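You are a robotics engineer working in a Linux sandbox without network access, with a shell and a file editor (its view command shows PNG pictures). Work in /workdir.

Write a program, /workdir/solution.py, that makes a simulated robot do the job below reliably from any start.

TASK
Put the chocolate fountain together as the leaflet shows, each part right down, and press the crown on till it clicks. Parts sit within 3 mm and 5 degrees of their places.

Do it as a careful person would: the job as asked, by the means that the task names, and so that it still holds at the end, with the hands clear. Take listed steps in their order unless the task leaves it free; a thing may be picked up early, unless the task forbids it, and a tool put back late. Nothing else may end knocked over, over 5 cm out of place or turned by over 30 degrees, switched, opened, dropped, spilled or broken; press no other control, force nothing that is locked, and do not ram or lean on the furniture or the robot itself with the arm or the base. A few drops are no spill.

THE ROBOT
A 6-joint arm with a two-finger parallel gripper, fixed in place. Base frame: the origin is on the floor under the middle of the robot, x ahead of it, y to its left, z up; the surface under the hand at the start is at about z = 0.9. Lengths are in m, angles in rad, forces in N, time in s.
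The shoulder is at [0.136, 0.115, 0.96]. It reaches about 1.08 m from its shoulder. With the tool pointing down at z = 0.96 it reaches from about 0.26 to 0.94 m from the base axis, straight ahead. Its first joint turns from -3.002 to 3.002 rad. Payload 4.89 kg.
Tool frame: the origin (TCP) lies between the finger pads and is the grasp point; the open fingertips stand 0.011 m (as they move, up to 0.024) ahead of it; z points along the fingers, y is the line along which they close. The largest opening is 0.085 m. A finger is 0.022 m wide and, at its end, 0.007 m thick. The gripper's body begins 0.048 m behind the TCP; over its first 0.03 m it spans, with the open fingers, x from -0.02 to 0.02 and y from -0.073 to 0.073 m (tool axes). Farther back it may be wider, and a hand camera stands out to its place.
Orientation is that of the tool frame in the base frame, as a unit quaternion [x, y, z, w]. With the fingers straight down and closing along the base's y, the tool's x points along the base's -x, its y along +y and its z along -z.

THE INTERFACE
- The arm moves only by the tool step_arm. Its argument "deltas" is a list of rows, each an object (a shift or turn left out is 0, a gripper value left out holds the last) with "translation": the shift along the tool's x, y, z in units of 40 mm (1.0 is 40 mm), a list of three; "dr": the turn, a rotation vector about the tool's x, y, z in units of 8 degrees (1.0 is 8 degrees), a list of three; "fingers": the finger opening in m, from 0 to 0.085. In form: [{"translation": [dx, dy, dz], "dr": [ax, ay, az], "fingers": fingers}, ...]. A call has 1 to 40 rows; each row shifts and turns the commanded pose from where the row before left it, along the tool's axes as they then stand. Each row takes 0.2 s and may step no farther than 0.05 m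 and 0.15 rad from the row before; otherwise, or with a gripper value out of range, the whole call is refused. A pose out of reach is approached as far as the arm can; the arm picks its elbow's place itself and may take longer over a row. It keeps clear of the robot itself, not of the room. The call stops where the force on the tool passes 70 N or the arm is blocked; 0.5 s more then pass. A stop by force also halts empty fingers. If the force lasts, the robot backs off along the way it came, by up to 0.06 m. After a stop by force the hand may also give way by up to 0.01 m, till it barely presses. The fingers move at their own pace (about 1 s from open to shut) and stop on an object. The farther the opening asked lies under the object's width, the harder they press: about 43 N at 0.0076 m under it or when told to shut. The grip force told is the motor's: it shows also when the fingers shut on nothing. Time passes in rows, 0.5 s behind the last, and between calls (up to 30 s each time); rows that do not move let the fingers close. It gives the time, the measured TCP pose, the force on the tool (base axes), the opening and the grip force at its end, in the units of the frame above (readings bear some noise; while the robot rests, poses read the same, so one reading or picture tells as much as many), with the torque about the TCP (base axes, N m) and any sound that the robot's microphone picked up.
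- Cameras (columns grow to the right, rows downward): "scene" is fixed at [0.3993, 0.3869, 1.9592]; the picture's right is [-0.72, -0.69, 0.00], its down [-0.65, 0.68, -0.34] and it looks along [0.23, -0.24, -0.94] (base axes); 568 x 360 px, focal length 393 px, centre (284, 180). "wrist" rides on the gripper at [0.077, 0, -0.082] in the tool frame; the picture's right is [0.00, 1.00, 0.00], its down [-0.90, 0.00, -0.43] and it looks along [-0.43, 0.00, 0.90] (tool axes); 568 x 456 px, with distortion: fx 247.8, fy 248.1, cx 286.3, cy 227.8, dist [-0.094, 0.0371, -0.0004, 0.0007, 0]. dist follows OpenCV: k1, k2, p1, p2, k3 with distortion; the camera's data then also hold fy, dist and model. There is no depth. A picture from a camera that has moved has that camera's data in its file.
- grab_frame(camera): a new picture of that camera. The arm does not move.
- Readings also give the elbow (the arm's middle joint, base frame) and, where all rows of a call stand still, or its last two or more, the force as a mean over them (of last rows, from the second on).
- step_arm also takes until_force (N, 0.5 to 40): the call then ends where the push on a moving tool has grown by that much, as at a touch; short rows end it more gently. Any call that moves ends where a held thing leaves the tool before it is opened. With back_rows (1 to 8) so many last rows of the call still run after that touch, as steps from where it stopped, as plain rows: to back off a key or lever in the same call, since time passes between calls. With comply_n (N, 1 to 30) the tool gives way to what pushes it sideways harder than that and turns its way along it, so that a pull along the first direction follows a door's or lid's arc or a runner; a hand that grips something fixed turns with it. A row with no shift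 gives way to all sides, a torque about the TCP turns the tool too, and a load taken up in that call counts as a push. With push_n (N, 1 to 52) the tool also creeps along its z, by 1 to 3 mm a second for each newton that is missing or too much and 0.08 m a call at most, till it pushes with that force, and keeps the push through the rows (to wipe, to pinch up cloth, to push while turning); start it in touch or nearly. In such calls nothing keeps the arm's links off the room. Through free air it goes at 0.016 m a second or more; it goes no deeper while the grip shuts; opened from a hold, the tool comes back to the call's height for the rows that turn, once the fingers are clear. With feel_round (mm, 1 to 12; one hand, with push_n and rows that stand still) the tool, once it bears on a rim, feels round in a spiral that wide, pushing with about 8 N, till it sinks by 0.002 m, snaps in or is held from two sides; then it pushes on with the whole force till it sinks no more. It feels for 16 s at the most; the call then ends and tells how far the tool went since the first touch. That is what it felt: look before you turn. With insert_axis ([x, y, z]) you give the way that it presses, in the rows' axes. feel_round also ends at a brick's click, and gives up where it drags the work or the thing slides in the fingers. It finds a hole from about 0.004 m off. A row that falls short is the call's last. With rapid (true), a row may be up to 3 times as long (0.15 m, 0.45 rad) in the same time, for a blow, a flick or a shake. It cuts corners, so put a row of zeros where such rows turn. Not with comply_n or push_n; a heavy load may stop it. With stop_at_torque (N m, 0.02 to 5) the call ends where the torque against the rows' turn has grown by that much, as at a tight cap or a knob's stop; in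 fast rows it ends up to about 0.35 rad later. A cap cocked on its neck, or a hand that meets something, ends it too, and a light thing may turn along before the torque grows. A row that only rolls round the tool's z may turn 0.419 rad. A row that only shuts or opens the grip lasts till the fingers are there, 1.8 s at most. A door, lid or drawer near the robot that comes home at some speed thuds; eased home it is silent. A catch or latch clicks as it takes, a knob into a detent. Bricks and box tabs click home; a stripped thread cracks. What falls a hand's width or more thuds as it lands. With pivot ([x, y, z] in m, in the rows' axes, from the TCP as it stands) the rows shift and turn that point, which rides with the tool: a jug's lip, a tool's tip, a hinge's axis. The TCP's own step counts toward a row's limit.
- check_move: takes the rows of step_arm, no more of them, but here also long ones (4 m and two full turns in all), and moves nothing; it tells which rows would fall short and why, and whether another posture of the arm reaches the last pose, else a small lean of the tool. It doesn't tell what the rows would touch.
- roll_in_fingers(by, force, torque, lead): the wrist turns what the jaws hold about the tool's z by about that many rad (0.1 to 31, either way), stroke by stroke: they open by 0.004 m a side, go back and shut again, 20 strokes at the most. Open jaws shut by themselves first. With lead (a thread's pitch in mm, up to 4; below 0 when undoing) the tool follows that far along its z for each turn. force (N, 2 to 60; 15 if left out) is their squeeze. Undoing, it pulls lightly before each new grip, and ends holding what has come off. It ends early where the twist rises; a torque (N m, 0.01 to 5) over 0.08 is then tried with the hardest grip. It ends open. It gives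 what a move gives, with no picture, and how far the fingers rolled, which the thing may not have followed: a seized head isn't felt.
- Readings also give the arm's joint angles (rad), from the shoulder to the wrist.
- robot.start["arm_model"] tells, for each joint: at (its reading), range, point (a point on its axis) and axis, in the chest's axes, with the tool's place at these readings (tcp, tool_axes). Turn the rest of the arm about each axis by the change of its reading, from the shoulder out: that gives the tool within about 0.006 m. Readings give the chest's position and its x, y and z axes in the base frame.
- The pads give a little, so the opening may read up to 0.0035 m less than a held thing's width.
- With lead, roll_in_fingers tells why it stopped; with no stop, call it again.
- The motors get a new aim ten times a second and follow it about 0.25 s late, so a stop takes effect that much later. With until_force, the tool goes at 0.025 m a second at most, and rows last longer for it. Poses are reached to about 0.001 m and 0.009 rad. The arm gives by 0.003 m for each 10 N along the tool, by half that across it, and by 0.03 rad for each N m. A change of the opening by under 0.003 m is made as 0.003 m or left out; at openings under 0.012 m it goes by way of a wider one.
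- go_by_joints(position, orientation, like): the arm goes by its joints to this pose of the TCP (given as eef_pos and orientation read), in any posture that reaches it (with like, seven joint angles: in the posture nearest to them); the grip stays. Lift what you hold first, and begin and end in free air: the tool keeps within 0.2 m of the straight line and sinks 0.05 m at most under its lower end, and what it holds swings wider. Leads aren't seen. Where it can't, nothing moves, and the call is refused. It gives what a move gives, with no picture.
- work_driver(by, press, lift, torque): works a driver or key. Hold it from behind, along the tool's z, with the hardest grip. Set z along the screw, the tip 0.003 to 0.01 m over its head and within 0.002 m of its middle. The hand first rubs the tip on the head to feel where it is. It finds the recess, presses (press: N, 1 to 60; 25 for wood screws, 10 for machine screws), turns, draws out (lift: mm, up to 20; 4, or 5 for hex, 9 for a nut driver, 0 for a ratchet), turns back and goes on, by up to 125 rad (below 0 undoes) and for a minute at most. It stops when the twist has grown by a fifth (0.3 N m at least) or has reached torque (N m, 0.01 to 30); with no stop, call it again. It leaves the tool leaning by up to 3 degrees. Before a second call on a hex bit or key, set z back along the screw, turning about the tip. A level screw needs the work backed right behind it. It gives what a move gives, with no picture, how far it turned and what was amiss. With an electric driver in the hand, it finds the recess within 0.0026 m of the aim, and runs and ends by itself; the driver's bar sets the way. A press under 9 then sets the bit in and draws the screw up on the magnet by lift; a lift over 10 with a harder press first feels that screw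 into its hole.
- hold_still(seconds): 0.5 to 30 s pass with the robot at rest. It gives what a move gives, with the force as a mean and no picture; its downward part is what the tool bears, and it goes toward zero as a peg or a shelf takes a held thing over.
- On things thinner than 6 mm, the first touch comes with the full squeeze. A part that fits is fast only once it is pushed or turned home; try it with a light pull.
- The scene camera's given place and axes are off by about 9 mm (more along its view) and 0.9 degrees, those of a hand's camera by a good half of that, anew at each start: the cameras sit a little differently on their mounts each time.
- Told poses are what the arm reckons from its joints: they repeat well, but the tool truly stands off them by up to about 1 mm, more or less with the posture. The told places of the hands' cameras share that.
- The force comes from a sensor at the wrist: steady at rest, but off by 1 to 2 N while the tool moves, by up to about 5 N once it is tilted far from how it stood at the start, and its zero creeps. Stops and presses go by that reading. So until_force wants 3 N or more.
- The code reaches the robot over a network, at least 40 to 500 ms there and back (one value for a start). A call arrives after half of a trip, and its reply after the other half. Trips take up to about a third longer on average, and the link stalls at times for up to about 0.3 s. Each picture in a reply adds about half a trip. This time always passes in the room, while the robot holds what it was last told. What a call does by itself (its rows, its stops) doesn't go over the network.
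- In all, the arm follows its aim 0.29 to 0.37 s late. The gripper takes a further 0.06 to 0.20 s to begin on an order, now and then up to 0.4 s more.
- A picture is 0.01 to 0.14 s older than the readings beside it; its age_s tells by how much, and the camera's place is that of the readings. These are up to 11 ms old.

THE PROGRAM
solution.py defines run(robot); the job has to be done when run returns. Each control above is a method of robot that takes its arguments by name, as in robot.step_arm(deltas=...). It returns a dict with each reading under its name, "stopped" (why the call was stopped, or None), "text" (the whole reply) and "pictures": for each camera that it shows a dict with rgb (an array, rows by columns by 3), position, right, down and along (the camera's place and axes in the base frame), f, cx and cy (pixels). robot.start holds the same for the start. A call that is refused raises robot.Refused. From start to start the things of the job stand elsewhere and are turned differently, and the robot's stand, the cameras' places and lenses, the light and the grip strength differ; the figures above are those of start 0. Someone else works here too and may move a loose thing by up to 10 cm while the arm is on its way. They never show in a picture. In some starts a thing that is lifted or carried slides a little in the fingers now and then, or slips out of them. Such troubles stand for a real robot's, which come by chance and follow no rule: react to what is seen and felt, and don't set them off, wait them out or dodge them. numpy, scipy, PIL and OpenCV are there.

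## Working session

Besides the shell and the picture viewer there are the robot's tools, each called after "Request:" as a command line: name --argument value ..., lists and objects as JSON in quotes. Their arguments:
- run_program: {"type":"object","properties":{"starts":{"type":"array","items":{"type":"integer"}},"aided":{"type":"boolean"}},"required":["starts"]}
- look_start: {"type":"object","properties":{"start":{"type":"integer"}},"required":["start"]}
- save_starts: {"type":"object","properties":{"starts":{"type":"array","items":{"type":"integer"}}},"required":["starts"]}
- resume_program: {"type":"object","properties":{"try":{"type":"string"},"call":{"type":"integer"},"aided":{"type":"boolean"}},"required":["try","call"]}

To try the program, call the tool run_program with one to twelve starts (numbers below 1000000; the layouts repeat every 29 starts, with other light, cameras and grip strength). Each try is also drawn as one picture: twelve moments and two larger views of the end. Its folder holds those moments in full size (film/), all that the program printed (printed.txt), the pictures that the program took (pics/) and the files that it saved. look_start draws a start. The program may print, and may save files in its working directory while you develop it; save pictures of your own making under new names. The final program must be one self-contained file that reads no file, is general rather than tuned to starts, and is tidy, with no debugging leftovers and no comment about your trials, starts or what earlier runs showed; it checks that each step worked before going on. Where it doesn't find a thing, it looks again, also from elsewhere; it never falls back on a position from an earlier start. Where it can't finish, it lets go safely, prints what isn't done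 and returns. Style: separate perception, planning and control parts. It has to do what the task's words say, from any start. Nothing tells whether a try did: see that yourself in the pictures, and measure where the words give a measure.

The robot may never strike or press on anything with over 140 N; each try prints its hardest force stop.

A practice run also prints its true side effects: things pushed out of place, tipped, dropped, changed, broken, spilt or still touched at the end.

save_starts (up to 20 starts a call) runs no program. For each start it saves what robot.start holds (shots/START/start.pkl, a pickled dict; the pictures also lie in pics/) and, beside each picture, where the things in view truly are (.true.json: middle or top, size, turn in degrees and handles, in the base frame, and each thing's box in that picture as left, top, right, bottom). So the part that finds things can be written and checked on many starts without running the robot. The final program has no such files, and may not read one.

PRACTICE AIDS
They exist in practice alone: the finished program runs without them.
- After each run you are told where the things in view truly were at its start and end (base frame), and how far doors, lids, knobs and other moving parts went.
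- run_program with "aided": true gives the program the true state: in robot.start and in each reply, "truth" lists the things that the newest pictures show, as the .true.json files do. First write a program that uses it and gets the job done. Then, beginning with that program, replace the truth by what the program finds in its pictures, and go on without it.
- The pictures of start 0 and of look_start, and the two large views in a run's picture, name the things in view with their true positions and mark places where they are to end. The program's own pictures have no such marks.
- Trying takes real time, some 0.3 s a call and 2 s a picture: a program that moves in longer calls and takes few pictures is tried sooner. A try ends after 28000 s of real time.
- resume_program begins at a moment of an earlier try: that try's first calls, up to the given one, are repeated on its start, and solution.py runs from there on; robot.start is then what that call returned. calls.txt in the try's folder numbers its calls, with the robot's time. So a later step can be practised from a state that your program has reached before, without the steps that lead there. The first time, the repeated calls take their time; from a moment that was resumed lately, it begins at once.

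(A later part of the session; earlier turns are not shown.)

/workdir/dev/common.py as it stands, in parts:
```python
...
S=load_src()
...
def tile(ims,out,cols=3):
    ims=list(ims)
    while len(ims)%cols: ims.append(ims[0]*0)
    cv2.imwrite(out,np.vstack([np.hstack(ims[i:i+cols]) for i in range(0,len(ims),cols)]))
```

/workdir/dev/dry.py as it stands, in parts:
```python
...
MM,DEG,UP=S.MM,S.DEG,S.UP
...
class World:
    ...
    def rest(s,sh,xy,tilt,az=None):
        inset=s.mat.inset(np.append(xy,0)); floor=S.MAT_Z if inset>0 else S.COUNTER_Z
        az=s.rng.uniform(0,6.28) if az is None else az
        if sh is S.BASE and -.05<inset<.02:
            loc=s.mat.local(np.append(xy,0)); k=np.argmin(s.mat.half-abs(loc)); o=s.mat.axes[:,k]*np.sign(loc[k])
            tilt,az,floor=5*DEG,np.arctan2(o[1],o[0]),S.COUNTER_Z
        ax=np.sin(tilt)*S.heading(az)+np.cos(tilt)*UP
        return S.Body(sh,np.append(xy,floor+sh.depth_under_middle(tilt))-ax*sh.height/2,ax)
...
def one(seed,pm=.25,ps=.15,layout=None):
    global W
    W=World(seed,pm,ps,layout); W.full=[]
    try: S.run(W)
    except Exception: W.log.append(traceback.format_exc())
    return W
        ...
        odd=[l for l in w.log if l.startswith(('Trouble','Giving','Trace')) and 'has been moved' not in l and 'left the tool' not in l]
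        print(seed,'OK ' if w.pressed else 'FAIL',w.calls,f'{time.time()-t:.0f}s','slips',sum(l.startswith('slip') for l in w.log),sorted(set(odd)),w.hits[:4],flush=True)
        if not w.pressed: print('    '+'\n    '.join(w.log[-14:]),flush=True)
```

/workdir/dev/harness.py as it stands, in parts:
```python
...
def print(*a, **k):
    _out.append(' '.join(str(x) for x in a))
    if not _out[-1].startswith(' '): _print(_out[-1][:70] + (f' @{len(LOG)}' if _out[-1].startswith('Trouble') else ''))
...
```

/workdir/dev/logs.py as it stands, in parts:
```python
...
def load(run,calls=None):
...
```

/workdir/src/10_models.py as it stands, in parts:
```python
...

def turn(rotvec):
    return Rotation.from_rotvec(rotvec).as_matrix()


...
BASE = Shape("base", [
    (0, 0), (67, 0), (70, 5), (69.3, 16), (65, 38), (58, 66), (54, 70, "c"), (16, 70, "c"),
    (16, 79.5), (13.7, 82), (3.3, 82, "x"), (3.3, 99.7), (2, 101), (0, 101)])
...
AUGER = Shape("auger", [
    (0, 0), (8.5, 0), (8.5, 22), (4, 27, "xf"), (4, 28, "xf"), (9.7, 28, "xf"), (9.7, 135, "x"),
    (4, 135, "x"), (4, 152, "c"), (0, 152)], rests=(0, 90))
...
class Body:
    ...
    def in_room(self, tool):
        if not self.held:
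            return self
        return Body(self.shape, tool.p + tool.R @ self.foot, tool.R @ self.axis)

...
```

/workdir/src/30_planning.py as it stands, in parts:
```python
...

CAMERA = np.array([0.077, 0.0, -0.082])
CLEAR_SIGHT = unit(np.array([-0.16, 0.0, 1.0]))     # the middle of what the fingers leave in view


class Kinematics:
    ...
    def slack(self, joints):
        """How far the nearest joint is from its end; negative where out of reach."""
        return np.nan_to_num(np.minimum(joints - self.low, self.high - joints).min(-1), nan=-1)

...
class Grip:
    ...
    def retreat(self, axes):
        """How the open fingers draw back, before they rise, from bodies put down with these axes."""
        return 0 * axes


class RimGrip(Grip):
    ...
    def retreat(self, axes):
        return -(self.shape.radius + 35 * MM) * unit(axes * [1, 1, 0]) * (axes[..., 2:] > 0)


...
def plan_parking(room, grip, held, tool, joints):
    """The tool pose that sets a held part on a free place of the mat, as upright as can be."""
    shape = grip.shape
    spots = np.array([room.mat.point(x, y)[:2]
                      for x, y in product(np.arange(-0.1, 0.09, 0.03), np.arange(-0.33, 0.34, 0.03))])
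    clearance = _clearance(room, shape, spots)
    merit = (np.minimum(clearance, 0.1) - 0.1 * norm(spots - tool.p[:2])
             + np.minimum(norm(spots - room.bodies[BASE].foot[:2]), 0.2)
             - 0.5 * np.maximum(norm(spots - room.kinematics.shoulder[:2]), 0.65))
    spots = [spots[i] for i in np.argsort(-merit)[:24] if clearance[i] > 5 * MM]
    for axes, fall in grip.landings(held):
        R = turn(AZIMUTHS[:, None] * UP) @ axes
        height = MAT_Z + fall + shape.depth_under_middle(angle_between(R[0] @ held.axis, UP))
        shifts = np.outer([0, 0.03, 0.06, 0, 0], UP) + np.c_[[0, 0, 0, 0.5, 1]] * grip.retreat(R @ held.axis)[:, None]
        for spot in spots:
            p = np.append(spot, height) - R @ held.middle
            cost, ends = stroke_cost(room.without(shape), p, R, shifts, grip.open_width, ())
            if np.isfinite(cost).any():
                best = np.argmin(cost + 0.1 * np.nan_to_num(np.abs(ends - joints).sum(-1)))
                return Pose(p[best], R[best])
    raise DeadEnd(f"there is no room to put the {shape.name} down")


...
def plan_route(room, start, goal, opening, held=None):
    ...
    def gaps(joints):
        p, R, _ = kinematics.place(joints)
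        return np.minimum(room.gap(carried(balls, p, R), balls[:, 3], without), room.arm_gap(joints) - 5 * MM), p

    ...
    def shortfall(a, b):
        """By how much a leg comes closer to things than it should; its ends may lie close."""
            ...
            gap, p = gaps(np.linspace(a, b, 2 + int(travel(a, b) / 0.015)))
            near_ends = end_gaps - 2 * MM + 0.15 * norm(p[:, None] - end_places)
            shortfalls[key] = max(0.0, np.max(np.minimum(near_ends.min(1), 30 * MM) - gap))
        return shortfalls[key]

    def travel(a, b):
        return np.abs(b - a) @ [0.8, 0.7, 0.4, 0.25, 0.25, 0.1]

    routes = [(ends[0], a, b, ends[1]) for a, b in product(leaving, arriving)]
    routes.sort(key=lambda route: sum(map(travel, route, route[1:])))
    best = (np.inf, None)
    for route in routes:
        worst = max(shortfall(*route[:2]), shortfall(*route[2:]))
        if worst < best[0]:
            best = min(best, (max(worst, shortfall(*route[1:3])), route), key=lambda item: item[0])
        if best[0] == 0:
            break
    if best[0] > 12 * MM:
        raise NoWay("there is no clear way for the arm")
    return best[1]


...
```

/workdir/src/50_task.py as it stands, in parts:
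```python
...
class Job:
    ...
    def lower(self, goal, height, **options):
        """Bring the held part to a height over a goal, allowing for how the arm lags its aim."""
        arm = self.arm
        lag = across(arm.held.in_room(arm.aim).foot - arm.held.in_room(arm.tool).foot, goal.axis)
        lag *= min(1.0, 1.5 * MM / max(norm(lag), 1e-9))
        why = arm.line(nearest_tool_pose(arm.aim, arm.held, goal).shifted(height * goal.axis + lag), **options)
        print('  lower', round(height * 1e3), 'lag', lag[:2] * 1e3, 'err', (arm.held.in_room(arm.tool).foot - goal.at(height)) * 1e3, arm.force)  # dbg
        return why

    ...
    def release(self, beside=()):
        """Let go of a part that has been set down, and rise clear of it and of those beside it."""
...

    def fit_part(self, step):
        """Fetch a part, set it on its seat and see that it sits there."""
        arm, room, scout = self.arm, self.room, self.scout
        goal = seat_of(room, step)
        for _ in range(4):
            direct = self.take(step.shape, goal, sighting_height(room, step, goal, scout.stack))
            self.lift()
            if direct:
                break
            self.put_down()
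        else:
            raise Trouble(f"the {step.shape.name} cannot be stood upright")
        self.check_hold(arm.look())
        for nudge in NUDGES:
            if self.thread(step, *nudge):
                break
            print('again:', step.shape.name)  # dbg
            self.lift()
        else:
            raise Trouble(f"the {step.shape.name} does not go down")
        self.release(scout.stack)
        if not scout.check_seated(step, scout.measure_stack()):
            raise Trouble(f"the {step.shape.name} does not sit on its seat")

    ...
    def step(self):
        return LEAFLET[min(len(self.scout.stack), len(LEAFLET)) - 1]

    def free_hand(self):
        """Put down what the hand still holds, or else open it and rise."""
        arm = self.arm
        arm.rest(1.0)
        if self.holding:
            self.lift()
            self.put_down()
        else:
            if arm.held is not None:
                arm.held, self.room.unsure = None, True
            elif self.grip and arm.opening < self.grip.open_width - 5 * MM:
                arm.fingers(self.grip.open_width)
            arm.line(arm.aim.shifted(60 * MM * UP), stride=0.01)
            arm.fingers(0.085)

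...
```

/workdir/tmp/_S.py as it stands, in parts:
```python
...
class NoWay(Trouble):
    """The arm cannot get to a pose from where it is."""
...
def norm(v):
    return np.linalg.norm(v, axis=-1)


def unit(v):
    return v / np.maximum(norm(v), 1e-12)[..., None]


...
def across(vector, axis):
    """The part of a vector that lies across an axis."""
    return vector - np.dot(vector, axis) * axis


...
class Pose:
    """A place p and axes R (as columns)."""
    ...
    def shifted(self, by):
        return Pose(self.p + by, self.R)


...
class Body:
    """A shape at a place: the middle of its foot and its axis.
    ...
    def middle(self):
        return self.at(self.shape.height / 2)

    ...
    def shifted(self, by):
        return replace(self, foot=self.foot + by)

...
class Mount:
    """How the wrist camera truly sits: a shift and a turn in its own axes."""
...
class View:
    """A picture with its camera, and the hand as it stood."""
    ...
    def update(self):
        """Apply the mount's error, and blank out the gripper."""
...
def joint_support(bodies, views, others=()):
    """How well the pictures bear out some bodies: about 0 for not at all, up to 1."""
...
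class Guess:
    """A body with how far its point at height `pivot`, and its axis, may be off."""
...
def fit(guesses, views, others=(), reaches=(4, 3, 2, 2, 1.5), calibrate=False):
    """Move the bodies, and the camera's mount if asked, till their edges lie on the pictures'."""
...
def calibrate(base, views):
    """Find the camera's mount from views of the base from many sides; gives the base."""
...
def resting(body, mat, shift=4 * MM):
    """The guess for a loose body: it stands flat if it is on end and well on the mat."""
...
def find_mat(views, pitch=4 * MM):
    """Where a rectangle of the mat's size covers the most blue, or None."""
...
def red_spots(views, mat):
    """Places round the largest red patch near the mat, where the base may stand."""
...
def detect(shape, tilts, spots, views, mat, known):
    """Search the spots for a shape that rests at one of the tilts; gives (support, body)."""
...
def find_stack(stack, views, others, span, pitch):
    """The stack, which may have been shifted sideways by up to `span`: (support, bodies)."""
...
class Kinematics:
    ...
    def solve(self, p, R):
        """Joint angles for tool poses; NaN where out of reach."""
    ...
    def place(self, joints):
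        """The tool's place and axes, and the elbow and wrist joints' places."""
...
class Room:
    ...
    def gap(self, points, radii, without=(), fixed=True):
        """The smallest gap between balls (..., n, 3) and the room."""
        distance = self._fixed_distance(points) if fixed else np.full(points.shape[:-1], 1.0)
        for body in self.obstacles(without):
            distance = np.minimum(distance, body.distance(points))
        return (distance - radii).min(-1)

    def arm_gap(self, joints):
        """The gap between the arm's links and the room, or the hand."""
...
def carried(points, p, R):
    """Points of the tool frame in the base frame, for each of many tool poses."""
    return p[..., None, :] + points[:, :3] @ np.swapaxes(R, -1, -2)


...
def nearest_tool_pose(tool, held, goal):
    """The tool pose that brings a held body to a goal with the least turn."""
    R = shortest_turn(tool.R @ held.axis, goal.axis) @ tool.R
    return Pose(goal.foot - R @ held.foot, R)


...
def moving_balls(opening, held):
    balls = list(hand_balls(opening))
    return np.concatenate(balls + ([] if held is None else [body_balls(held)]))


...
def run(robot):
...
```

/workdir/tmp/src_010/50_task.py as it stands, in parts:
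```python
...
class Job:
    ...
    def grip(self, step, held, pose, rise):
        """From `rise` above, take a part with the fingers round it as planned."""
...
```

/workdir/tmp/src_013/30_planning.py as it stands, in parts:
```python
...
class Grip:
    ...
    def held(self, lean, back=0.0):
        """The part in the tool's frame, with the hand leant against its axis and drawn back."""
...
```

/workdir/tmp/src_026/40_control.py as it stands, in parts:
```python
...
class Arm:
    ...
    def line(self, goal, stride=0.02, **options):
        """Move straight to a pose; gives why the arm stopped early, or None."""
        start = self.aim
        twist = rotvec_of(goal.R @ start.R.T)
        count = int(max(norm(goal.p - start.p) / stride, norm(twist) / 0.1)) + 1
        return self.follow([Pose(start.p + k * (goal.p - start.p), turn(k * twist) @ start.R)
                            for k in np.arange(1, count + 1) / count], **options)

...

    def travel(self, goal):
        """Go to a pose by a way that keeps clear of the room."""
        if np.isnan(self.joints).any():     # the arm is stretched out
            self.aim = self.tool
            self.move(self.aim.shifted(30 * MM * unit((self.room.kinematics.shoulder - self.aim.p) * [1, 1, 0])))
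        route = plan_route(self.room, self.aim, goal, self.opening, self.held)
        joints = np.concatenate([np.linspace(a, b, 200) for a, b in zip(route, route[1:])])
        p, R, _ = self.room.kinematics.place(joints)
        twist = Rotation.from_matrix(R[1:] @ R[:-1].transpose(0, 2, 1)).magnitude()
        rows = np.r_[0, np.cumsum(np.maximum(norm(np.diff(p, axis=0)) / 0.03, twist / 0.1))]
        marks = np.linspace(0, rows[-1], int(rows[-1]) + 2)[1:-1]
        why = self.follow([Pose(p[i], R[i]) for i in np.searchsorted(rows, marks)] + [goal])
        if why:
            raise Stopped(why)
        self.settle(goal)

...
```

```bash
cd /workdir/dev && export OMP_NUM_THREADS=1 && cat > dry_why.py <<'E'
from dry import *
import dry
np.set_printoptions(precision=0,linewidth=220)
pr=S.plan_route
seen=[]
def spy(room,a,b,opening,held=None):
    try: return pr(room,a,b,opening,held)
    except S.NoWay as e:
        if len(seen)<1:
            seen.append(1)
            K=room.kinematics; ja,jb=K.solve(a.p,a.R),K.solve(b.p,b.R)
            print(' ',e,'from',a.p*1e3,a.R[:,2]*100,'to',b.p*1e3,b.R[:,2]*100,'held',held and held.shape.name,'unsure',room.unsure,'base',room.bodies[S.BASE].middle*1e3,'\n  J',ja/DEG,jb/DEG)
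            if np.isfinite(ja+jb).all():
                balls=S.moving_balls(opening,held); wo=() if held is None else (held.shape,)
                for name,p0 in(('start',a),('goal',b)):
                    p=p0.p+np.linspace(0,.27,19)[:,None]*UP; R=np.tile(p0.R,(19,1,1)); J=K.solve(p,R); ok=np.isfinite(J).all(1)
                    print('  up from',name,'hand',room.gap(S.carried(balls,p,R),balls[:,3],wo)*1e3,'\n     arm',room.arm_gap(J[ok])*1e3)
                J=np.linspace(ja,jb,20); p,R,_=K.place(J)
                print('  direct hand',room.gap(S.carried(balls,p,R),balls[:,3],wo)*1e3,'\n     arm',room.arm_gap(J)*1e3)
        raise
S.plan_route=spy
for seed in map(int,sys.argv[1:]):
    seen.clear(); print(seed); w=one(seed); print('  ',[l for l in w.log if not l.startswith('Trouble')][-4:])
E
python3 dry_why.py 2 28 51 58 75 77; grep -A14 -E '^(47|54|103|119) ' ../tmp/dry_?.txt | grep -E 'slip |moved |park '
```

```text
2
  there is no clear way for the arm from [895. 277. 986.] [-17.  62. -77.] to [ 734.  224. 1228.] [-17.  62. -77.] held small tier unsure False base [733. 229. 958.] 
  J [-0. 67. 14. 68. 52. 70.] [-5. 34. 36. 55. 53. 65.]
  up from start hand [ 20.  24.  32.  42.  43.  43.  48.  56.  59.  62.  65.  68.  73.  80.  88.  97. 106. 112. 116.] 
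     arm [57. 60.]
  up from goal hand [ 35.  49.  63.  77.  92. 107. 111. 111. 111. 111. 111. 111. 111. 111. 111. 111. 111. 111. 111.] 
     arm [154. 154. 154. 154. 154.]
  direct hand [20. 19. 24. 28. 17. 10. 16. 28. 20. 14. 15. 20. 16.  8.  0. -7. -1.  9. 21. 35.] 
     arm [ 57.  65.  74.  84.  95. 108. 122. 135. 136. 137. 138. 139. 141. 143. 145. 146. 149. 151. 153. 154.]
   ['Giving up: there is no clear way for the arm.', 'park small tier [863. 301. 922.] 0>0', 'Giving up: there is no clear way for the arm.', 'Not done: set on the small tier, set on the crown, press the crown on.']
28
  there is no clear way for the arm from [860. 119. 987.] [-21.  79. -57.] to [ 722.  162. 1229.] [-21.  79. -57.] held medium tier unsure False base [720. 170. 958.] 
  J [-14.  61.  28.  53.  44.  46.] [-13.  35.  38.  39.  44.  47.]
  up from start hand [28. 28. 22. 14.  6. 10. 22. 36. 51. 65. 68. 71. 74. 77. 77. 79. 84. 91. 99.] 
     arm [42. 45. 48. 51. 54.]
  up from goal hand [ 42.  54.  67.  81.  95. 110. 116. 116. 116. 116. 116. 116. 116. 116. 116. 116. 116. 116. 116.] 
     arm [177. 177. 177. 177. 174.]
  direct hand [28. 23. 14.  2. -7.  0.  1.  8. 18. 13.  5.  1. -8. -7. -8. -7. -2. 13. 28. 42.] 
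     arm [ 42.  49.  57.  66.  74.  83.  94. 105. 116. 129. 142. 156. 170. 174. 178. 180. 179. 178. 177. 177.]
   ['park medium tier [686. -68. 924.] 0>0', 'moved small tier [726. 380. 922.]', 'moved crown [709. 524. 919.]', 'The fountain is put together and its crown has clicked.']
51
  there is no clear way for the arm from [827. 330. 985.] [-38.  66. -64.] to [ 692.  309. 1227.] [-20.  74. -64.] held small tier unsure False base [690. 316. 958.] 
  J [ 2. 67. 13. 51. 47. 51.] [-0. 28. 51. 61. 42. 67.]
  up from start hand [ 14.  13.  16.  16.   8.  11.  23.  37.  44.  47.  54.  63.  73.  79.  79.  81.  86.  92. 101.] 
     arm [16. 19.]
  up from goal hand [ 35.  49.  63.  77.  92. 107. 113. 113. 113. 113. 113. 113. 113. 113. 113. 113. 113. 113. 113.] 
     arm [181. 181. 181. 181. 181. 181. 181. 181.]
  direct hand [14. 11.  9.  7. -6.  4. 15. 13.  6.  6. 12. 16.  8.  3. -6. -7.  1. 11. 22. 35.] 
     arm [ 16.  24.  34.  43.  54.  67.  82.  97. 112. 128. 145. 162. 172. 173. 174. 175. 177. 179. 180. 181.]
   ['moved small tier [817. 340. 922.]', 'park small tier [698.  79. 922.] 0>0', 'The fountain is put together and its crown has clicked.']
58
  there is no clear way for the arm from [669. 267. 978.] [ 41. -71. -57.] to [641. 365. 998.] [ 41. -41. -82.] held crown unsure False base [659. 139. 958.] 
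  J [ 29.  32.  90. 123. 145. -91.] [ 32.  28.  86. 122. 124.  75.]
  up from start hand [ 27.  18.  10.   9.   8.  11.  23.  37.  44.  47.  54.  56.  59.  65.  73.  81.  86.  92. 101.] 
     arm [17. 17. 17. 17. 17. 17. 17. 17. 17. 17. 17. 17. 17. 17. 17. 17. 17. 17. 17.]
  up from goal hand [ 55.  70.  85. 100. 103. 108. 115. 121. 130. 139. 149. 152. 157. 162. 169. 175. 183. 189. 195.] 
     arm [59. 59. 59. 59. 59. 59. 59. 59. 59. 59. 59. 59. 59. 59. 59. 59. 59. 59. 59.]
  direct hand [27. 33. 31. 30. 29. 29. 29. 31. 32. 34. 36. 38. 40. 43. 46. 48. 51. 52. 54. 55.] 
     arm [ 17.   6.  -4. -13. -20. -23. -22. -16.  -8.   3.  15.  28.  42.  41.  40.  40.  43.  47.  52.  59.]
   ['park crown [673. 266. 919.] 180>180', 'Giving up: there is no clear way for the arm.', 'Giving up: there is no clear way for the arm.', 'Not done: set on the crown, press the crown on.']
75
  there is no clear way for the arm from [882. 145. 985.] [-20.  74. -64.] to [ 761.  210. 1227.] [  0.  77. -64.] held small tier unsure False base [761. 218. 958.] 
  J [-11.  64.  20.  56.  47.  53.] [-9. 29. 51. 69. 41. 76.]
  up from start hand [ 31.  26.  21.  17.  10.  13.  24.  38.  45.  49.  55.  64.  69.  75.  81.  83.  87.  94. 102.] 
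     arm [38. 41. 44.]
  up from goal hand [ 35.  49.  63.  77.  92. 107. 113. 113. 113. 113. 113. 113. 113. 113. 113. 113. 113. 113. 113.] 
     arm [185. 185. 185. 185. 185. 185. 185. 185. 177.]
  direct hand [31. 23. 12.  7. -5.  2. 11. 13.  4.  2.  8. 13.  6.  1. -7. -7. -2.  9. 21. 35.] 
     arm [ 38.  47.  56.  66.  76.  87. 100. 113. 128. 143. 159. 173. 178. 183. 187. 189. 188. 186. 185. 185.]
   ['slip upper tower [771.  48. 957.] 180', 'park upper tower [699.  -3. 931.] 90>95', 'park small tier [699.  -3. 922.] 0>0', 'The fountain is put together and its crown has clicked.']
77
  a pose is out of reach from [ 778.  196. 1242.] [-20.  74. -64.] to [ 651.   53. 1048.] [ 66.  38. -64.] held lower tower unsure False base [805. 211. 958.] 
  J [-9. nan nan nan 45. 56.] [-23.   3. 125. 163.  52. 139.]
   ['park crown [658. 207. 936.] 105>74', 'slip medium tier [793.  79. 924.] 180', 'park medium tier [686. -63. 961.] 58>0', 'The fountain is put together and its crown has clicked.']
../tmp/dry_a.txt-    park base [664. 231. 958.] 0>0
../tmp/dry_a.txt-    slip basin [819. 594. 918.] 0
../tmp/dry_a.txt-    slip auger [870. 256. 918.] 90
../tmp/dry_b.txt-    moved basin [877. 420. 926.]
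../tmp/dry_b.txt-    slip basin [814. 491. 918.] 0
../tmp/dry_b.txt-    slip auger [815. 209. 918.] 90
```

```bash
cd /workdir && python3 - <<'E'
def sub(path,a,b):
    s=open(path).read(); assert s.count(a)==1,(path,a,s.count(a)); open(path,'w').write(s.replace(a,b))
P='src/30_planning.py'
sub(P,'''    routes = [(ends[0], a, b, ends[1]) for a, b in product(leaving, arriving)]
    routes.sort(key=lambda route: sum(map(travel, route, route[1:])))
    best = (np.inf, None)
    for route in routes:
        worst = max(shortfall(*route[:2]), shortfall(*route[2:]))
        if worst < best[0]:
            best = min(best, (max(worst, shortfall(*route[1:3])), route), key=lambda item: item[0])
        if best[0] == 0:
            break
    if best[0] > 12 * MM:
        raise NoWay("there is no clear way for the arm")
    return best[1]
''','''    def strays(end):
        """The best to be reached of many postures scattered round an end."""
        joints = end + RANDOM.normal(size=(300, 6)) * RANDOM.uniform(0.2, 1, (300, 1)) * [0.3, 0.4, 0.6, 0.6, 0.6, 0.6]
        joints = joints[kinematics.slack(joints) > 0.1]
        return sorted(joints[gaps(joints)[0] > 35 * MM], key=lambda via: shortfall(end, via))[:15]

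    def clearest(leaving, arriving):
        routes = [(ends[0], a, b, ends[1]) for a, b in product(leaving, arriving)]
        best = (np.inf, None)
        for route in sorted(routes, key=lambda route: sum(map(travel, route, route[1:]))):
            worst = max(shortfall(*route[:2]), shortfall(*route[2:]))
            if worst < best[0]:
                best = min(best, (max(worst, shortfall(*route[1:3])), route), key=lambda item: item[0])
            if best[0] == 0:
                break
        return best

    lack, route = clearest(leaving, arriving)
    if lack > 12 * MM:
        lack, route = clearest([*leaving, *strays(ends[0])], [*arriving, *strays(ends[1])])
        print('  strays', round(lack * 1e3, 1))  # dbg
    if lack > 12 * MM:
        raise NoWay("there is no clear way for the arm")
    return route
''')
sub(P,'''CLEAR_SIGHT = unit(''','''RANDOM = np.random.default_rng(0)
CLEAR_SIGHT = unit(''')
s=open(P).read()
s=s.replace('''CAMERA = np.array([0.077, 0.0, -0.082])
RANDOM = np.random.default_rng(0)
''','''RANDOM = np.random.default_rng(0)
CAMERA = np.array([0.077, 0.0, -0.082])
''');open(P,'w').write(s)
sub('dev/dry.py',"floor=S.MAT_Z if inset>0 else S.COUNTER_Z\n        az=","floor=np.interp(inset,[-sh.corners[1,0]-.005,0],[S.COUNTER_Z,S.MAT_Z])\n        az=")
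sub('dev/dry.py',"'slips',sum(l.startswith('slip') for l in w.log),","'slips',sum(l.startswith('slip') for l in w.log),[l[9:] for l in w.full if l.startswith('  strays')][:4] or '',")
E
cd dev; export OMP_NUM_THREADS=1; for s in 2 28 51 58 75 101 47 103; do python3 dry.py $s $((s+1)) | cut -c1-220 | head -6; done
```

```text
2 OK  210 5s slips 1 ['0.0'] [] []
28 OK  285 9s slips 5 ['0.0'] [] []
51 OK  177 4s slips 0 ['0.0'] [] []
58 OK  250 9s slips 4 ['0.0'] [] []
75 OK  215 6s slips 2 ['0.0'] [] []
101 OK  200 4s slips 1  [] ['reach@146', 'hand-22(small tier)@149', 'pads-10(small tier)@149']
47 OK  227 5s slips 2  [] []
103 OK  283 14s slips 2  [] []
```

```bash
cd /workdir/dev && export OMP_NUM_THREADS=1 && cat > dry_trace.py <<'E'
from dry import *
import dry
np.set_printoptions(precision=0,linewidth=220)
seed,lo,hi=map(int,sys.argv[1:4])
sa=World.step_arm
def spy(s,deltas,until_force=None):
    a=s.pose; r=sa(s,deltas,until_force)
    if lo<=s.calls<=hi: print(s.calls,[f.name for f in traceback.extract_stack()[5:-1]][-5:],len(deltas),a.p*1e3,'>',s.pose.p*1e3,s.pose.R[:,2]*100,'J',s.K.solve(s.pose.p,s.pose.R)/DEG,'base',s.truth.get(S.BASE,s.held).middle*1e3)
    return r
World.step_arm=spy
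w=one(seed); print(w.log,w.hits)
E
python3 dry_trace.py 101 140 150; python3 dry_trace.py 85 102 108 ; python3 dry_trace.py 117 100 106; grep -h -i -E "short|reach" ../runs/*/dbg.txt | cut -c1-150 | sort | uniq -c | sort -rn | head
```

```text
140 ['fit_part', 'take', 'line', 'follow'] 2 [631. 227. 973.] > [631. 227. 940.] [ 74. -28. -61.] J [ 21.  26. 121. 191. 122.   4.] base [719.  58. 958.]
141 ['fit_part', 'take', 'fingers'] 1 [631. 227. 940.] > [631. 227. 940.] [ 74. -28. -61.] J [ 21.  26. 121. 191. 122.   4.] base [719.  58. 958.]
142 ['fit_part', 'lift', 'move', 'line', 'follow'] 5 [631. 227. 940.] > [631. 227. 975.] [ 74. -28. -61.] J [ 21.  21. 120. 185. 122.   4.] base [719.  58. 958.]
143 ['fit_part', 'put_down', 'travel', 'follow'] 37 [631. 227. 975.] > [ 840.  296. 1001.] [-25.  93. -25.] J [-4. 63. 28. 40. 24. 11.] base [719.  58. 958.]
144 ['fit_part', 'put_down', 'tip_over', 'line', 'follow'] 3 [ 840.  296. 1001.] > [840. 296. 946.] [-25.  93. -25.] J [-4. 64. 34. 46. 24. 11.] base [719.  58. 958.]
145 ['fit_part', 'put_down', 'tip_over', 'fingers'] 1 [840. 296. 946.] > [840. 296. 946.] [-25.  93. -25.] J [-4. 64. 34. 46. 24. 11.] base [719.  58. 958.]
146 ['put_down', 'tip_over', 'move', 'line', 'follow'] 4 [840. 296. 946.] > [860. 224. 946.] [-25.  93. -25.] J [-9. 72. 18. 33. 28.  5.] base [719.  58. 958.]
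147 ['put_down', 'tip_over', 'move', 'line', 'follow'] 4 [860. 224. 946.] > [ 860.  224. 1006.] [-25.  93. -25.] J [-9. nan nan nan 28.  5.] base [719.  58. 958.]
148 ['fit_part', 'put_down', 'tip_over', 'fingers'] 1 [ 860.  224. 1006.] > [ 860.  224. 1006.] [-25.  93. -25.] J [-9. nan nan nan 28.  5.] base [719.  58. 958.]
149 ['look_at', 'travel', 'move', 'line', 'follow'] 2 [ 860.  224. 1006.] > [ 831.  216. 1006.] [-25.  93. -25.] J [-10.  62.  29.  32.  29.   4.] base [719.  58. 958.]
150 ['search', 'tour', 'look_at', 'travel', 'follow'] 21 [ 831.  216. 1006.] > [ 702. -115. 1275.] [ 17.  -0. -98.] J [-24.  18.  53.  79.  86. -23.] base [719.  58. 958.]
['slip small tier [633. 185. 915.] 180', 'Trouble: the held thing left the tool.', 'park small tier [795. 315. 948.] 52>0', 'The fountain is put together and its crown has clicked.'] ['reach@146', 'hand-22(small tier)@149', 'pads-10(small tier)@149']
102 ['fit_part', 'put_down', 'travel', 'follow'] 38 [839.   5. 988.] > [ 779.   92. 1018.] [-25.  94. -23.] J [-20.  56.  39.  27.  37.  -5.] base [849. 216. 958.]
103 ['fit_part', 'put_down', 'tip_over', 'line', 'follow'] 3 [ 779.   92. 1018.] > [779.  92. 963.] [-25.  94. -23.] J [-20.  57.  44.  34.  37.  -5.] base [849. 216. 958.]
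104 ['fit_part', 'put_down', 'tip_over', 'fingers'] 1 [779.  92. 963.] > [779.  92. 963.] [-25.  94. -23.] J [-20.  57.  44.  34.  37.  -5.] base [849. 216. 958.]
105 ['put_down', 'tip_over', 'move', 'line', 'follow'] 5 [779.  92. 963.] > [805.  -3. 963.] [-25.  94. -23.] J [-25.  71.  17.  18.  42.  -8.] base [849. 216. 958.]
106 ['put_down', 'tip_over', 'move', 'line', 'follow'] 3 [805.  -3. 963.] > [ 805.   -3. 1023.] [-25.  94. -23.] J [-25.  nan  nan  nan  42.  -8.] base [849. 216. 958.]
107 ['fit_part', 'put_down', 'tip_over', 'fingers'] 1 [ 805.   -3. 1023.] > [ 805.   -3. 1023.] [-25.  94. -23.] J [-25.  nan  nan  nan  42.  -8.] base [849. 216. 958.]
108 ['look_at', 'travel', 'move', 'line', 'follow'] 2 [ 805.   -3. 1023.] > [ 775.   -3. 1023.] [-25.  94. -23.] J [-26.  61.  28.  18.  43.  -8.] base [849. 216. 958.]
['moved large tier [ 912. -108.  926.]', 'Trouble: the large tier has been moved.', 'slip large tier [895. -31. 926.] 180', 'Trouble: the held thing left the tool.', 'park large tier [710. 110. 966.] 46>0', 'The fountain is put together and its crown has clicked.'] ['reach@105']
100 ['fit_part', 'take', 'fingers'] 1 [837. 251. 998.] > [837. 251. 998.] [-15.  55. -82.] J [-1. 49. 44. 82. 57. 70.] base [699. 154. 958.]
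101 ['fit_part', 'lift', 'move', 'line', 'follow'] 5 [837. 251. 998.] > [ 837.  251. 1033.] [-15.  55. -82.] J [-1. 49. 39. 77. 57. 70.] base [699. 154. 958.]
102 ['fit_part', 'thread', 'take_aim', 'travel', 'follow'] 13 [ 837.  251. 1033.] > [ 781.  151. 1188.] [-15.  55. -82.] J [-9. 41. 29. 54. 59. 62.] base [699. 154. 958.]
104 ['recover', 'free_hand', 'line', 'follow'] 7 [ 781.  151. 1188.] > [ 781.  151. 1248.] [-15.  55. -82.] J [-9. nan nan nan 59. 62.] base [699. 154. 958.]
105 ['recover', 'free_hand', 'fingers'] 1 [ 781.  151. 1248.] > [ 781.  151. 1248.] [-15.  55. -82.] J [-9. nan nan nan 59. 62.] base [699. 154. 958.]
106 ['look_at', 'travel', 'move', 'line', 'follow'] 2 [ 781.  151. 1248.] > [ 751.  145. 1248.] [-15.  55. -82.] J [-10.  41.  20.  45.  59.  61.] base [699. 154. 958.]
['moved basin [688. 532. 926.]', 'Trouble: the basin has been moved.', 'slip upper tower [833.  74. 957.] 180', 'Trouble: the held thing left the tool.', 'park upper tower [640. 397. 931.] 90>95', 'moved medium tier [696. -62. 924.]', 'Trouble: the medium tier has been moved.', 'moved small tier [604. 272. 922.]', 'Trouble: the small tier has been moved.', 'slip small tier [606. 234. 922.] 180', 'Trouble: the held thing left the tool.', 'slip small tier [ 602. -179.  922.] 0', 'Trouble: the held thing left the tool.', 'slip crown [679. 305. 930.] 74', 'Trouble: the held thing left the tool.', 'The fountain is put together and its crown has clicked.'] ['reach@103']
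      3 Trouble: a pose is out of reach.
      2 Giving up: a pose is out of reach.
      1 Trouble: a pose is out of reach
```

```bash
cd /workdir && python3 - <<'E'
def sub(path,a,b):
    s=open(path).read(); assert s.count(a)==1,(path,a,s.count(a)); open(path,'w').write(s.replace(a,b))
P,C,T='src/30_planning.py','src/40_control.py','src/50_task.py'
sub(P,'''        shifts = np.outer([0, 0.03, 0.06, 0, 0], UP) + np.c_[[0, 0, 0, 0.5, 1]] * grip.retreat(R @ held.axis)[:, None]
''','''        shifts = (np.outer([0, 0.03, 0.06, 0, 0, 0.06], UP)
                  + np.c_[[0, 0, 0, 0.5, 1, 1]] * grip.retreat(R @ held.axis)[:, None])
''')
sub(C,'''    def travel(self, goal):
''','''    def rise(self, height):
        """Go straight up, but no farther than the arm reaches."""
        kinematics = self.room.kinematics
        p = self.aim.p + np.linspace(0, height, 13)[1:, None] * UP
        p = p[kinematics.slack(kinematics.solve(p, np.tile(self.aim.R, (len(p), 1, 1)))) > 0.02]
        if len(p):
            self.line(Pose(p[-1], self.aim.R), stride=0.01)

    def travel(self, goal):
''')
sub(T,'''            arm.line(arm.aim.shifted(60 * MM * UP), stride=0.01)
''','''            arm.rise(60 * MM)
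''')
E
cd dev; export OMP_NUM_THREADS=1; (timeout 570 python3 dry.py 200 275 2,5,12,18 > ../tmp/dry_a.txt 2>&1 &) ; timeout 570 python3 dry.py 300 375 > ../tmp/dry_b.txt 2>&1;  cat ../tmp/dry_a.txt ../tmp/dry_b.txt | grep -v '^    ' | grep -v 'OK .*\[\] \[\]' | cut -c1-260; cat ../tmp/dry_a.txt ../tmp/dry_b.txt | grep -c '^[0-9]* OK'
```

```text
248 FAIL 93 16s slips 1  ['Giving up: there is no way to grip the auger.', 'Trouble: there is no way to grip the auger.'] []
346 OK  578 14s slips 7  [] ['reach@269']
133
```

```bash
cd /workdir && cat > dev/offs_pic.py <<'E'
from common import *
from scipy.spatial.transform import Rotation
np.set_printoptions(precision=1,suppress=True,linewidth=200)
Z={S.BASE:.9585,S.BASIN:.9955,S.AUGER:1.066,S.LOWER_TOWER:1.026,S.LARGE_TIER:1.0305,S.UPPER_TOWER:1.106,S.MEDIUM_TIER:1.075,S.SMALL_TIER:1.1165,S.CROWN:1.156}
def views_at(run,xy,z,mount):
    out=[]
    for f in sorted(glob.glob(run+'/pics/*_wrist.json')):
        c=json.load(open(f)); A=np.array([c[k] for k in('right','down','along')]).T
        R=Rotation.from_matrix(A@np.array([[0,1,0],[-.9,0,-.43],[-.43,0,.9]])).as_matrix()
        if S.norm(S.across(np.append(xy,z)-c['position'],R@S.CLEAR_SIGHT))<.005: out.append((f,c,S.Pose(np.array(c['position'])-R@S.CAMERA,R)))
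    vs=[]
    for f,c,t in out[-2:]:
        c['rgb']=cv2.imread(f[:-4]+'png')[:,:,::-1]; vs.append(S.View(c,mount,t,.085))
    return vs
def measure(run,xy):
    mount=S.Mount(); mk=lambda s:S.Body(s,np.append(xy,Z[s]-s.height/2),S.UP)
    def joint(shapes,vs,first):
        best=(-1,); e0=mount.error.copy()
        for o in (sorted(S.product((0,-.006,.006),repeat=3),key=np.count_nonzero) if first else [(0,0,0)]):
            mount.error=e0+np.r_[o,0,0,0]
            for v in vs: v.update()
            k=S.fit([S.Guess(mk(s),np.array([.3,.3,.2])*1e-3,.001) for s in shapes],vs,(),(8,6,4,3,2) if first else (4,3,2),calibrate=True)
            k=S.fit([S.Guess(b,np.array([2,2,.3])*1e-3,.001) for b in k],vs,(),(2,2,1.5,1.5),calibrate=True)
            s=S.joint_support(k,vs)
            if s>best[0]: best=(s,k,mount.error.copy())
            if s>.68: break
        mount.error=best[2]; return best[0],{b.shape:b.middle[:2]*1e3 for b in best[1]}
    s1,a=joint([S.BASE,S.BASIN],views_at(run,xy,Z[S.BASE],mount),True)
    s2,b=joint([s for s in Z if s not in(S.AUGER,S.LOWER_TOWER)],views_at(run,xy,Z[S.SMALL_TIER],mount),False)
    d=a[S.BASIN]-a[S.BASE]
    offs={s:b[s]-b[S.BASIN]+d for s in(S.BASIN,S.LARGE_TIER,S.UPPER_TOWER,S.MEDIUM_TIER,S.SMALL_TIER,S.CROWN)}
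    print(run.split('/')[-1],f'{s1:.2f} {s2:.2f}',*(f'{s.name[:5]}{o}' for s,o in offs.items()),'worst %.1f'%max(map(S.norm,offs.values())),flush=True)
for arg in sys.argv[1:]:
    r,x,y=arg.split(','); measure('/workdir/runs/'+r,np.array([float(x),float(y)]))
E
cd dev; OMP_NUM_THREADS=1 timeout 560 python3 offs_pic.py 028_start203,.659,.139 025_start66,.758,.276 026_start107,.765,.258 027_start124,.758,.276 027_start157,.669,.156 028_start210,.677,.330 026_start101,.719,.058 028_start206,.724,.236 028_start216,.698,.114
```

```text
028_start203 0.84 0.62 basin[-1.5 -1.5] large[-1.6 -2.8] upper[-0.7 -1.3] mediu[-2.1 -3. ] small[-0.9 -1.3] crown[-0.4 -1.1] worst 3.7
025_start66 0.85 0.66 basin[-0.4  0.1] large[-1.3 -0.3] upper[ 0.4 -2.5] mediu[-1.6 -0.3] small[-1.1 -1.1] crown[-0.9 -1.4] worst 2.6
026_start107 0.84 0.75 basin[-0.1 -0. ] large[-0.8 -0.5] upper[-0.8  0.5] mediu[-1.6 -1.1] small[-1.6 -1.1] crown[-1.6 -0.8] worst 1.9
027_start124 0.86 0.65 basin[0.2 0.3] large[-1.3  0.3] upper[-0.7 -0.2] mediu[ 0.3 -0.1] small[-0.3 -0.5] crown[-0.4 -0.5] worst 1.3
027_start157 0.81 0.62 basin[-0.5  0.4] large[-2.9  1.1] upper[-0.7  0.4] mediu[-3.   1.6] small[-2.   0.6] crown[-0.6  0.5] worst 3.4
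028_start210 0.90 0.81 basin[-0.1  0.2] large[-0.3  0.4] upper[-0.5  0.7] mediu[-0.3  0.8] small[-1.2  1. ] crown[-0.9  0.9] worst 1.5
026_start101 0.87 0.84 basin[-0.2  0.3] large[0.1 0.8] upper[-0.2  0.1] mediu[-1.1  0.5] small[-0.9  0.3] crown[-0.6  0.6] worst 1.2
028_start206 0.85 0.79 basin[-0.1  0.2] large[-0.3  0.5] upper[-0.4 -0. ] mediu[-0.7  0.5] small[-1. -0.] crown[-0.7  0.1] worst 1.0
028_start216 0.85 0.79 basin[ 0.1 -0. ] large[ 0.4 -0.4] upper[ 0.6 -0.7] mediu[ 0.7 -0.4] small[ 0.9 -0.5] crown[ 0.2 -0.3] worst 1.0
```

```bash
cd /workdir && python3 - <<'E'
s=open('dev/offs_pic.py').read()
s=s.replace("    def joint(shapes,vs,first):","""    sv=[]
    for f in sorted(glob.glob(run+'/pics/*_wrist.json'))[1:9]:
        c=json.load(open(f)); A=np.array([c[k] for k in('right','down','along')]).T
        R=Rotation.from_matrix(A@np.array([[0,1,0],[-.9,0,-.43],[-.43,0,.9]])).as_matrix()
        c['rgb']=cv2.imread(f[:-4]+'png')[:,:,::-1]; sv.append(S.View(c,mount,S.Pose(np.array(c['position'])-R@S.CAMERA,R),.085))
    mat=S.find_mat(sv[:3]); b0=S.calibrate(S.detect(S.BASE,[0],S.red_spots(sv[:3],mat),sv[:3],mat,[])[1],sv)
    S.fit([S.resting(b0,mat)],sv,calibrate=True)
    def joint(shapes,vs,first):
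        _,k=S.find_stack([mk(s) for s in shapes],vs,(),.004,.0008)
        k=S.fit([S.Guess(b,np.array([1.5,1.5,.5])*1e-3,.001) for b in k],vs,(),(3,2,2,1.5,1.5))
        return S.joint_support(k,vs),{b.shape:b.middle[:2]*1e3 for b in k}
    def old(shapes,vs,first):""")
open('dev/offs_pic.py','w').write(s)
E
cd dev; OMP_NUM_THREADS=1 timeout 560 python3 offs_pic.py 028_start203,.659,.139 025_start66,.758,.276 026_start107,.765,.258 027_start124,.758,.276 027_start157,.669,.156 028_start210,.677,.330 026_start101,.719,.058 028_start206,.724,.236 028_start216,.698,.114
```

```text
028_start203 0.87 0.78 basin[-0.6 -0.1] large[-0.8 -1. ] upper[-1.3 -0.5] mediu[-0.9 -1.2] small[-1.6 -1. ] crown[-1.6 -1. ] worst 1.9
025_start66 0.86 0.78 basin[-0.6  0. ] large[-1.5 -0. ] upper[-2.  -0.2] mediu[-2.3  0.3] small[-2.8 -0. ] crown[-2.5  0.1] worst 2.8
026_start107 0.85 0.76 basin[-0.2  0.2] large[-1.  -0.1] upper[-1.8 -0.5] mediu[-1.9 -0.8] small[-2.1 -1. ] crown[-2.3 -0.4] worst 2.4
027_start124 0.86 0.77 basin[-0.1  0.2] large[-1.5  0.4] upper[-1.3  0.7] mediu[-1.3  0.8] small[-1.5  1.1] crown[-1.4  1.1] worst 1.9
027_start157 0.87 0.82 basin[-0.9 -0.3] large[-1.9 -0.2] upper[-1.8  0.4] mediu[-2.  0.] small[-2.2 -0.5] crown[-2.  -0.1] worst 2.3
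028_start210 0.88 0.81 basin[-0.5  0.3] large[-0.7  0.3] upper[-1.3  1. ] mediu[-0.7  0.9] small[-1.6  1. ] crown[-1.4  0.9] worst 1.9
026_start101 0.87 0.84 basin[-0.3  0.5] large[-0.1  1. ] upper[-0.5  0.5] mediu[-1.4  0.7] small[-1.2  0.6] crown[-0.8  0.9] worst 1.5
028_start206 0.85 0.79 basin[-0.2  0.4] large[-0.4  0.7] upper[-0.6  0.8] mediu[-0.8  0.6] small[-1.1  0.1] crown[-0.8  0.2] worst 1.1
028_start216 0.84 0.78 basin[0.  0.2] large[ 0.4 -0.2] upper[ 0.7 -0.4] mediu[ 0.6 -0.2] small[ 0.9 -0.3] crown[ 0.2 -0.1] worst 0.9
```

```bash
cd /workdir && python3 - <<'E'
def sub(path,a,b):
    s=open(path).read(); assert s.count(a)==1,(path,a,s.count(a)); open(path,'w').write(s.replace(a,b))
M,T='src/10_models.py','src/50_task.py'
sub(M,'''def turn(rotvec):''','''def limited(vector, length):
    return unit(vector) * min(norm(vector), length)


def turn(rotvec):''')
sub(T,'''        lag *= min(1.0, 1.5 * MM / max(norm(lag), 1e-9))
        why = arm.line(nearest_tool_pose(arm.aim, arm.held, goal).shifted(height * goal.axis + lag), **options)
''','''        shift = height * goal.axis + limited(lag, 1.5 * MM)
        why = arm.line(nearest_tool_pose(arm.aim, arm.held, goal).shifted(shift), **options)
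''')
sub(T,'''    def fit_part(self, step):
''','''    def centre(self):
        """Ease a seated part toward the base's axis, so that the play of the fits does not add up."""
        arm, base = self.arm, self.room.bodies[BASE]
        for _ in range(2):
            off = across(base.foot - arm.held.in_room(arm.tool).foot, base.axis)
            print('  centre', off[:2] * 1e3, arm.force)  # dbg
            if norm(off) < 0.5 * MM or arm.line(arm.aim.shifted(limited(off, 0.8 * MM)), until_force=3):
                break
        print('  centred', across(base.foot - arm.held.in_room(arm.tool).foot, base.axis)[:2] * 1e3, arm.force)  # dbg

    def fit_part(self, step):
''')
sub(T,'''        self.release(scout.stack)
''','''        if step.shape is not AUGER:
            self.centre()
        self.release(scout.stack)
''')
E
./build.sh
```

```text
(no output)
```

Request:
run_program --starts '[208,66,157,107]' --aided true

```text
start 208: the program ran to its end; ended at 639 s after 282 calls; force stops 0; side effects: none; picture: runs/029_start208/film.png
truly, at the start (base frame, m): fountain base middle [0.609, 0.281, 0.955], turned 176.0 degrees; fountain basin middle [0.81, 0.54, 0.925], turned -90.0 degrees; auger middle [0.835, 0.12, 0.984], turned -90.0 degrees; lower tower middle [0.898, 0.225, 0.953], turned 87.0 degrees; upper tower middle [0.813, 0.307, 0.957], turned 67.0 degrees; large tier middle [0.827, 0.006, 0.925], turned 83.0 degrees; medium tier middle [0.593, -0.039, 0.923], turned 12.0 degrees; small tier middle [0.624, 0.114, 0.922], turned 100.0 degrees; fountain crown middle [0.663, 0.643, 0.919], turned 106.0 degrees
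truly, at the end (base frame, m): fountain base middle [0.67, 0.281, 0.958], turned 176.0 degrees; fountain basin middle [0.67, 0.281, 0.995], turned -90.0 degrees; upper tower middle [0.67, 0.281, 1.106], turned 66.0 degrees; large tier middle [0.67, 0.281, 1.031], turned 112.0 degrees; medium tier middle [0.669, 0.281, 1.076], turned -6.0 degrees; small tier middle [0.67, 0.28, 1.117], turned 85.0 degrees; fountain crown middle [0.67, 0.281, 1.156], turned 91.0 degrees
truly, parts that move: salad spinner lid turns from 0 (shut) to 100 (open) degrees: -0 at the start, -0 to -0 on the way, -0 at the end; salad spinner crank turns from 0 (shut) to 360 (open) degrees: 0 at the start, 0 to 0 on the way, 0 at the end; spinner basket turns from 0 (shut) to 360 (open) degrees: 0 at the start, 0 to 0 on the way, 0 at the end
The fountain is put together and its crown has clicked.

start 66: the program ran to its end; ended at 585 s after 264 calls; force stops 0; side effects: none; picture: runs/029_start66/film.png
truly, at the start (base frame, m): fountain base middle [0.758, 0.276, 0.958], turned -99.0 degrees; fountain basin middle [0.744, 0.605, 0.925], turned -173.0 degrees; auger middle [0.785, 0.07, 0.984], turned -90.0 degrees; lower tower middle [0.49, 0.084, 0.925], turned -98.0 degrees; upper tower middle [0.83, 0.436, 0.957], turned -3.0 degrees; large tier middle [0.785, -0.065, 0.925], turned -90.0 degrees; medium tier middle [0.611, -0.049, 0.924], turned 47.0 degrees; small tier middle [0.572, 0.335, 0.922], turned -121.0 degrees; fountain crown middle [0.606, 0.618, 0.917], turned 9.0 degrees
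truly, at the end (base frame, m): fountain base middle [0.758, 0.276, 0.958], turned -99.0 degrees; fountain basin middle [0.758, 0.276, 0.995], turned 171.0 degrees; upper tower middle [0.759, 0.276, 1.106], turned 13.0 degrees; large tier middle [0.757, 0.275, 1.031], turned -78.0 degrees; medium tier middle [0.759, 0.276, 1.076], turned -14.0 degrees; small tier middle [0.759, 0.276, 1.117], turned -150.0 degrees; fountain crown middle [0.759, 0.276, 1.156], turned -18.0 degrees
truly, parts that move: salad spinner lid turns from 0 (shut) to 100 (open) degrees: -0 at the start, -0 to -0 on the way, -0 at the end; spinner basket turns from 0 (shut) to 360 (open) degrees: 0 at the start, 0 to 0 on the way, 0 at the end; salad spinner crank turns from 0 (shut) to 360 (open) degrees: 0 at the start, 0 to 0 on the way, 0 at the end
The fountain is put together and its crown has clicked.

start 157: the program ran to its end; ended at 536 s after 272 calls; force stops 0; side effects: none; picture: runs/029_start157/film.png
truly, at the start (base frame, m): fountain base middle [0.604, 0.156, 0.955], turned -80.0 degrees; fountain basin middle [0.81, 0.44, 0.925], turned -90.0 degrees; auger middle [0.835, 0.02, 0.984], turned -90.0 degrees; lower tower middle [0.623, -0.003, 0.953], turned -39.0 degrees; upper tower middle [0.611, 0.41, 0.957], turned 104.0 degrees; large tier middle [0.835, -0.115, 0.925], turned -90.0 degrees; medium tier middle [0.643, -0.164, 0.924], turned -90.0 degrees; small tier middle [0.871, 0.139, 0.922], turned -71.0 degrees; fountain crown middle [0.675, 0.497, 0.919], turned 114.0 degrees; blue draining board middle [0.765, 0.17, 0.912], turned -90.0 degrees
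truly, at the end (base frame, m): fountain base middle [0.668, 0.156, 0.958], turned -81.0 degrees; fountain basin middle [0.667, 0.156, 0.995], turned -105.0 degrees; upper tower middle [0.667, 0.155, 1.106], turned 73.0 degrees; large tier middle [0.668, 0.156, 1.031], turned -75.0 degrees; medium tier middle [0.668, 0.155, 1.076], turned -120.0 degrees; small tier middle [0.668, 0.156, 1.117], turned -71.0 degrees; fountain crown middle [0.667, 0.155, 1.156], turned 81.0 degrees; blue draining board middle [0.765, 0.17, 0.912], turned -90.0 degrees
truly, parts that move: salad spinner lid turns from 0 (shut) to 100 (open) degrees: -0 at the start, -0 to -0 on the way, -0 at the end; spinner basket turns from 0 (shut) to 360 (open) degrees: 0 at the start, 0 to 0 on the way, 0 at the end; salad spinner crank turns from 0 (shut) to 360 (open) degrees: 0 at the start, 0 to 0 on the way, 0 at the end
The fountain is put together and its crown has clicked.

start 107: the program ran to its end; ended at 479 s after 257 calls; force stops 0; side effects: none; picture: runs/029_start107/film.png
truly, at the start (base frame, m): fountain base middle [0.765, 0.258, 0.958], turned -58.0 degrees; fountain basin middle [0.761, 0.587, 0.925], turned 16.0 degrees; auger middle [0.785, 0.07, 0.984], turned -90.0 degrees; lower tower middle [0.671, 0.015, 0.953], turned -65.0 degrees; upper tower middle [0.587, 0.239, 0.957], turned -4.0 degrees; large tier middle [0.785, -0.065, 0.925], turned -90.0 degrees; medium tier middle [0.603, -0.111, 0.924], turned -41.0 degrees; small tier middle [0.591, 0.34, 0.922], turned 19.0 degrees; fountain crown middle [0.571, 0.436, 0.919], turned -11.0 degrees; blue draining board middle [0.715, 0.22, 0.912], turned -90.0 degrees
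truly, at the end (base frame, m): fountain base middle [0.765, 0.258, 0.958], turned -58.0 degrees; fountain basin middle [0.765, 0.258, 0.995], turned 1.0 degrees; upper tower middle [0.765, 0.258, 1.106], turned -35.0 degrees; large tier middle [0.765, 0.259, 1.031], turned -75.0 degrees; medium tier middle [0.765, 0.258, 1.076], turned -102.0 degrees; small tier middle [0.765, 0.258, 1.117], turned -12.0 degrees; fountain crown middle [0.765, 0.258, 1.156], turned 45.0 degrees; blue draining board middle [0.715, 0.22, 0.912], turned -90.0 degrees
truly, parts that move: salad spinner lid turns from 0 (shut) to 100 (open) degrees: -0 at the start, -0 to -0 on the way, -0 at the end; spinner basket turns from 0 (shut) to 360 (open) degrees: 0 at the start, 0 to 0 on the way, 0 at the end; salad spinner crank turns from 0 (shut) to 360 (open) degrees: 0 at the start, 0 to 0 on the way, 0 at the end
The fountain is put together and its crown has clicked.
```

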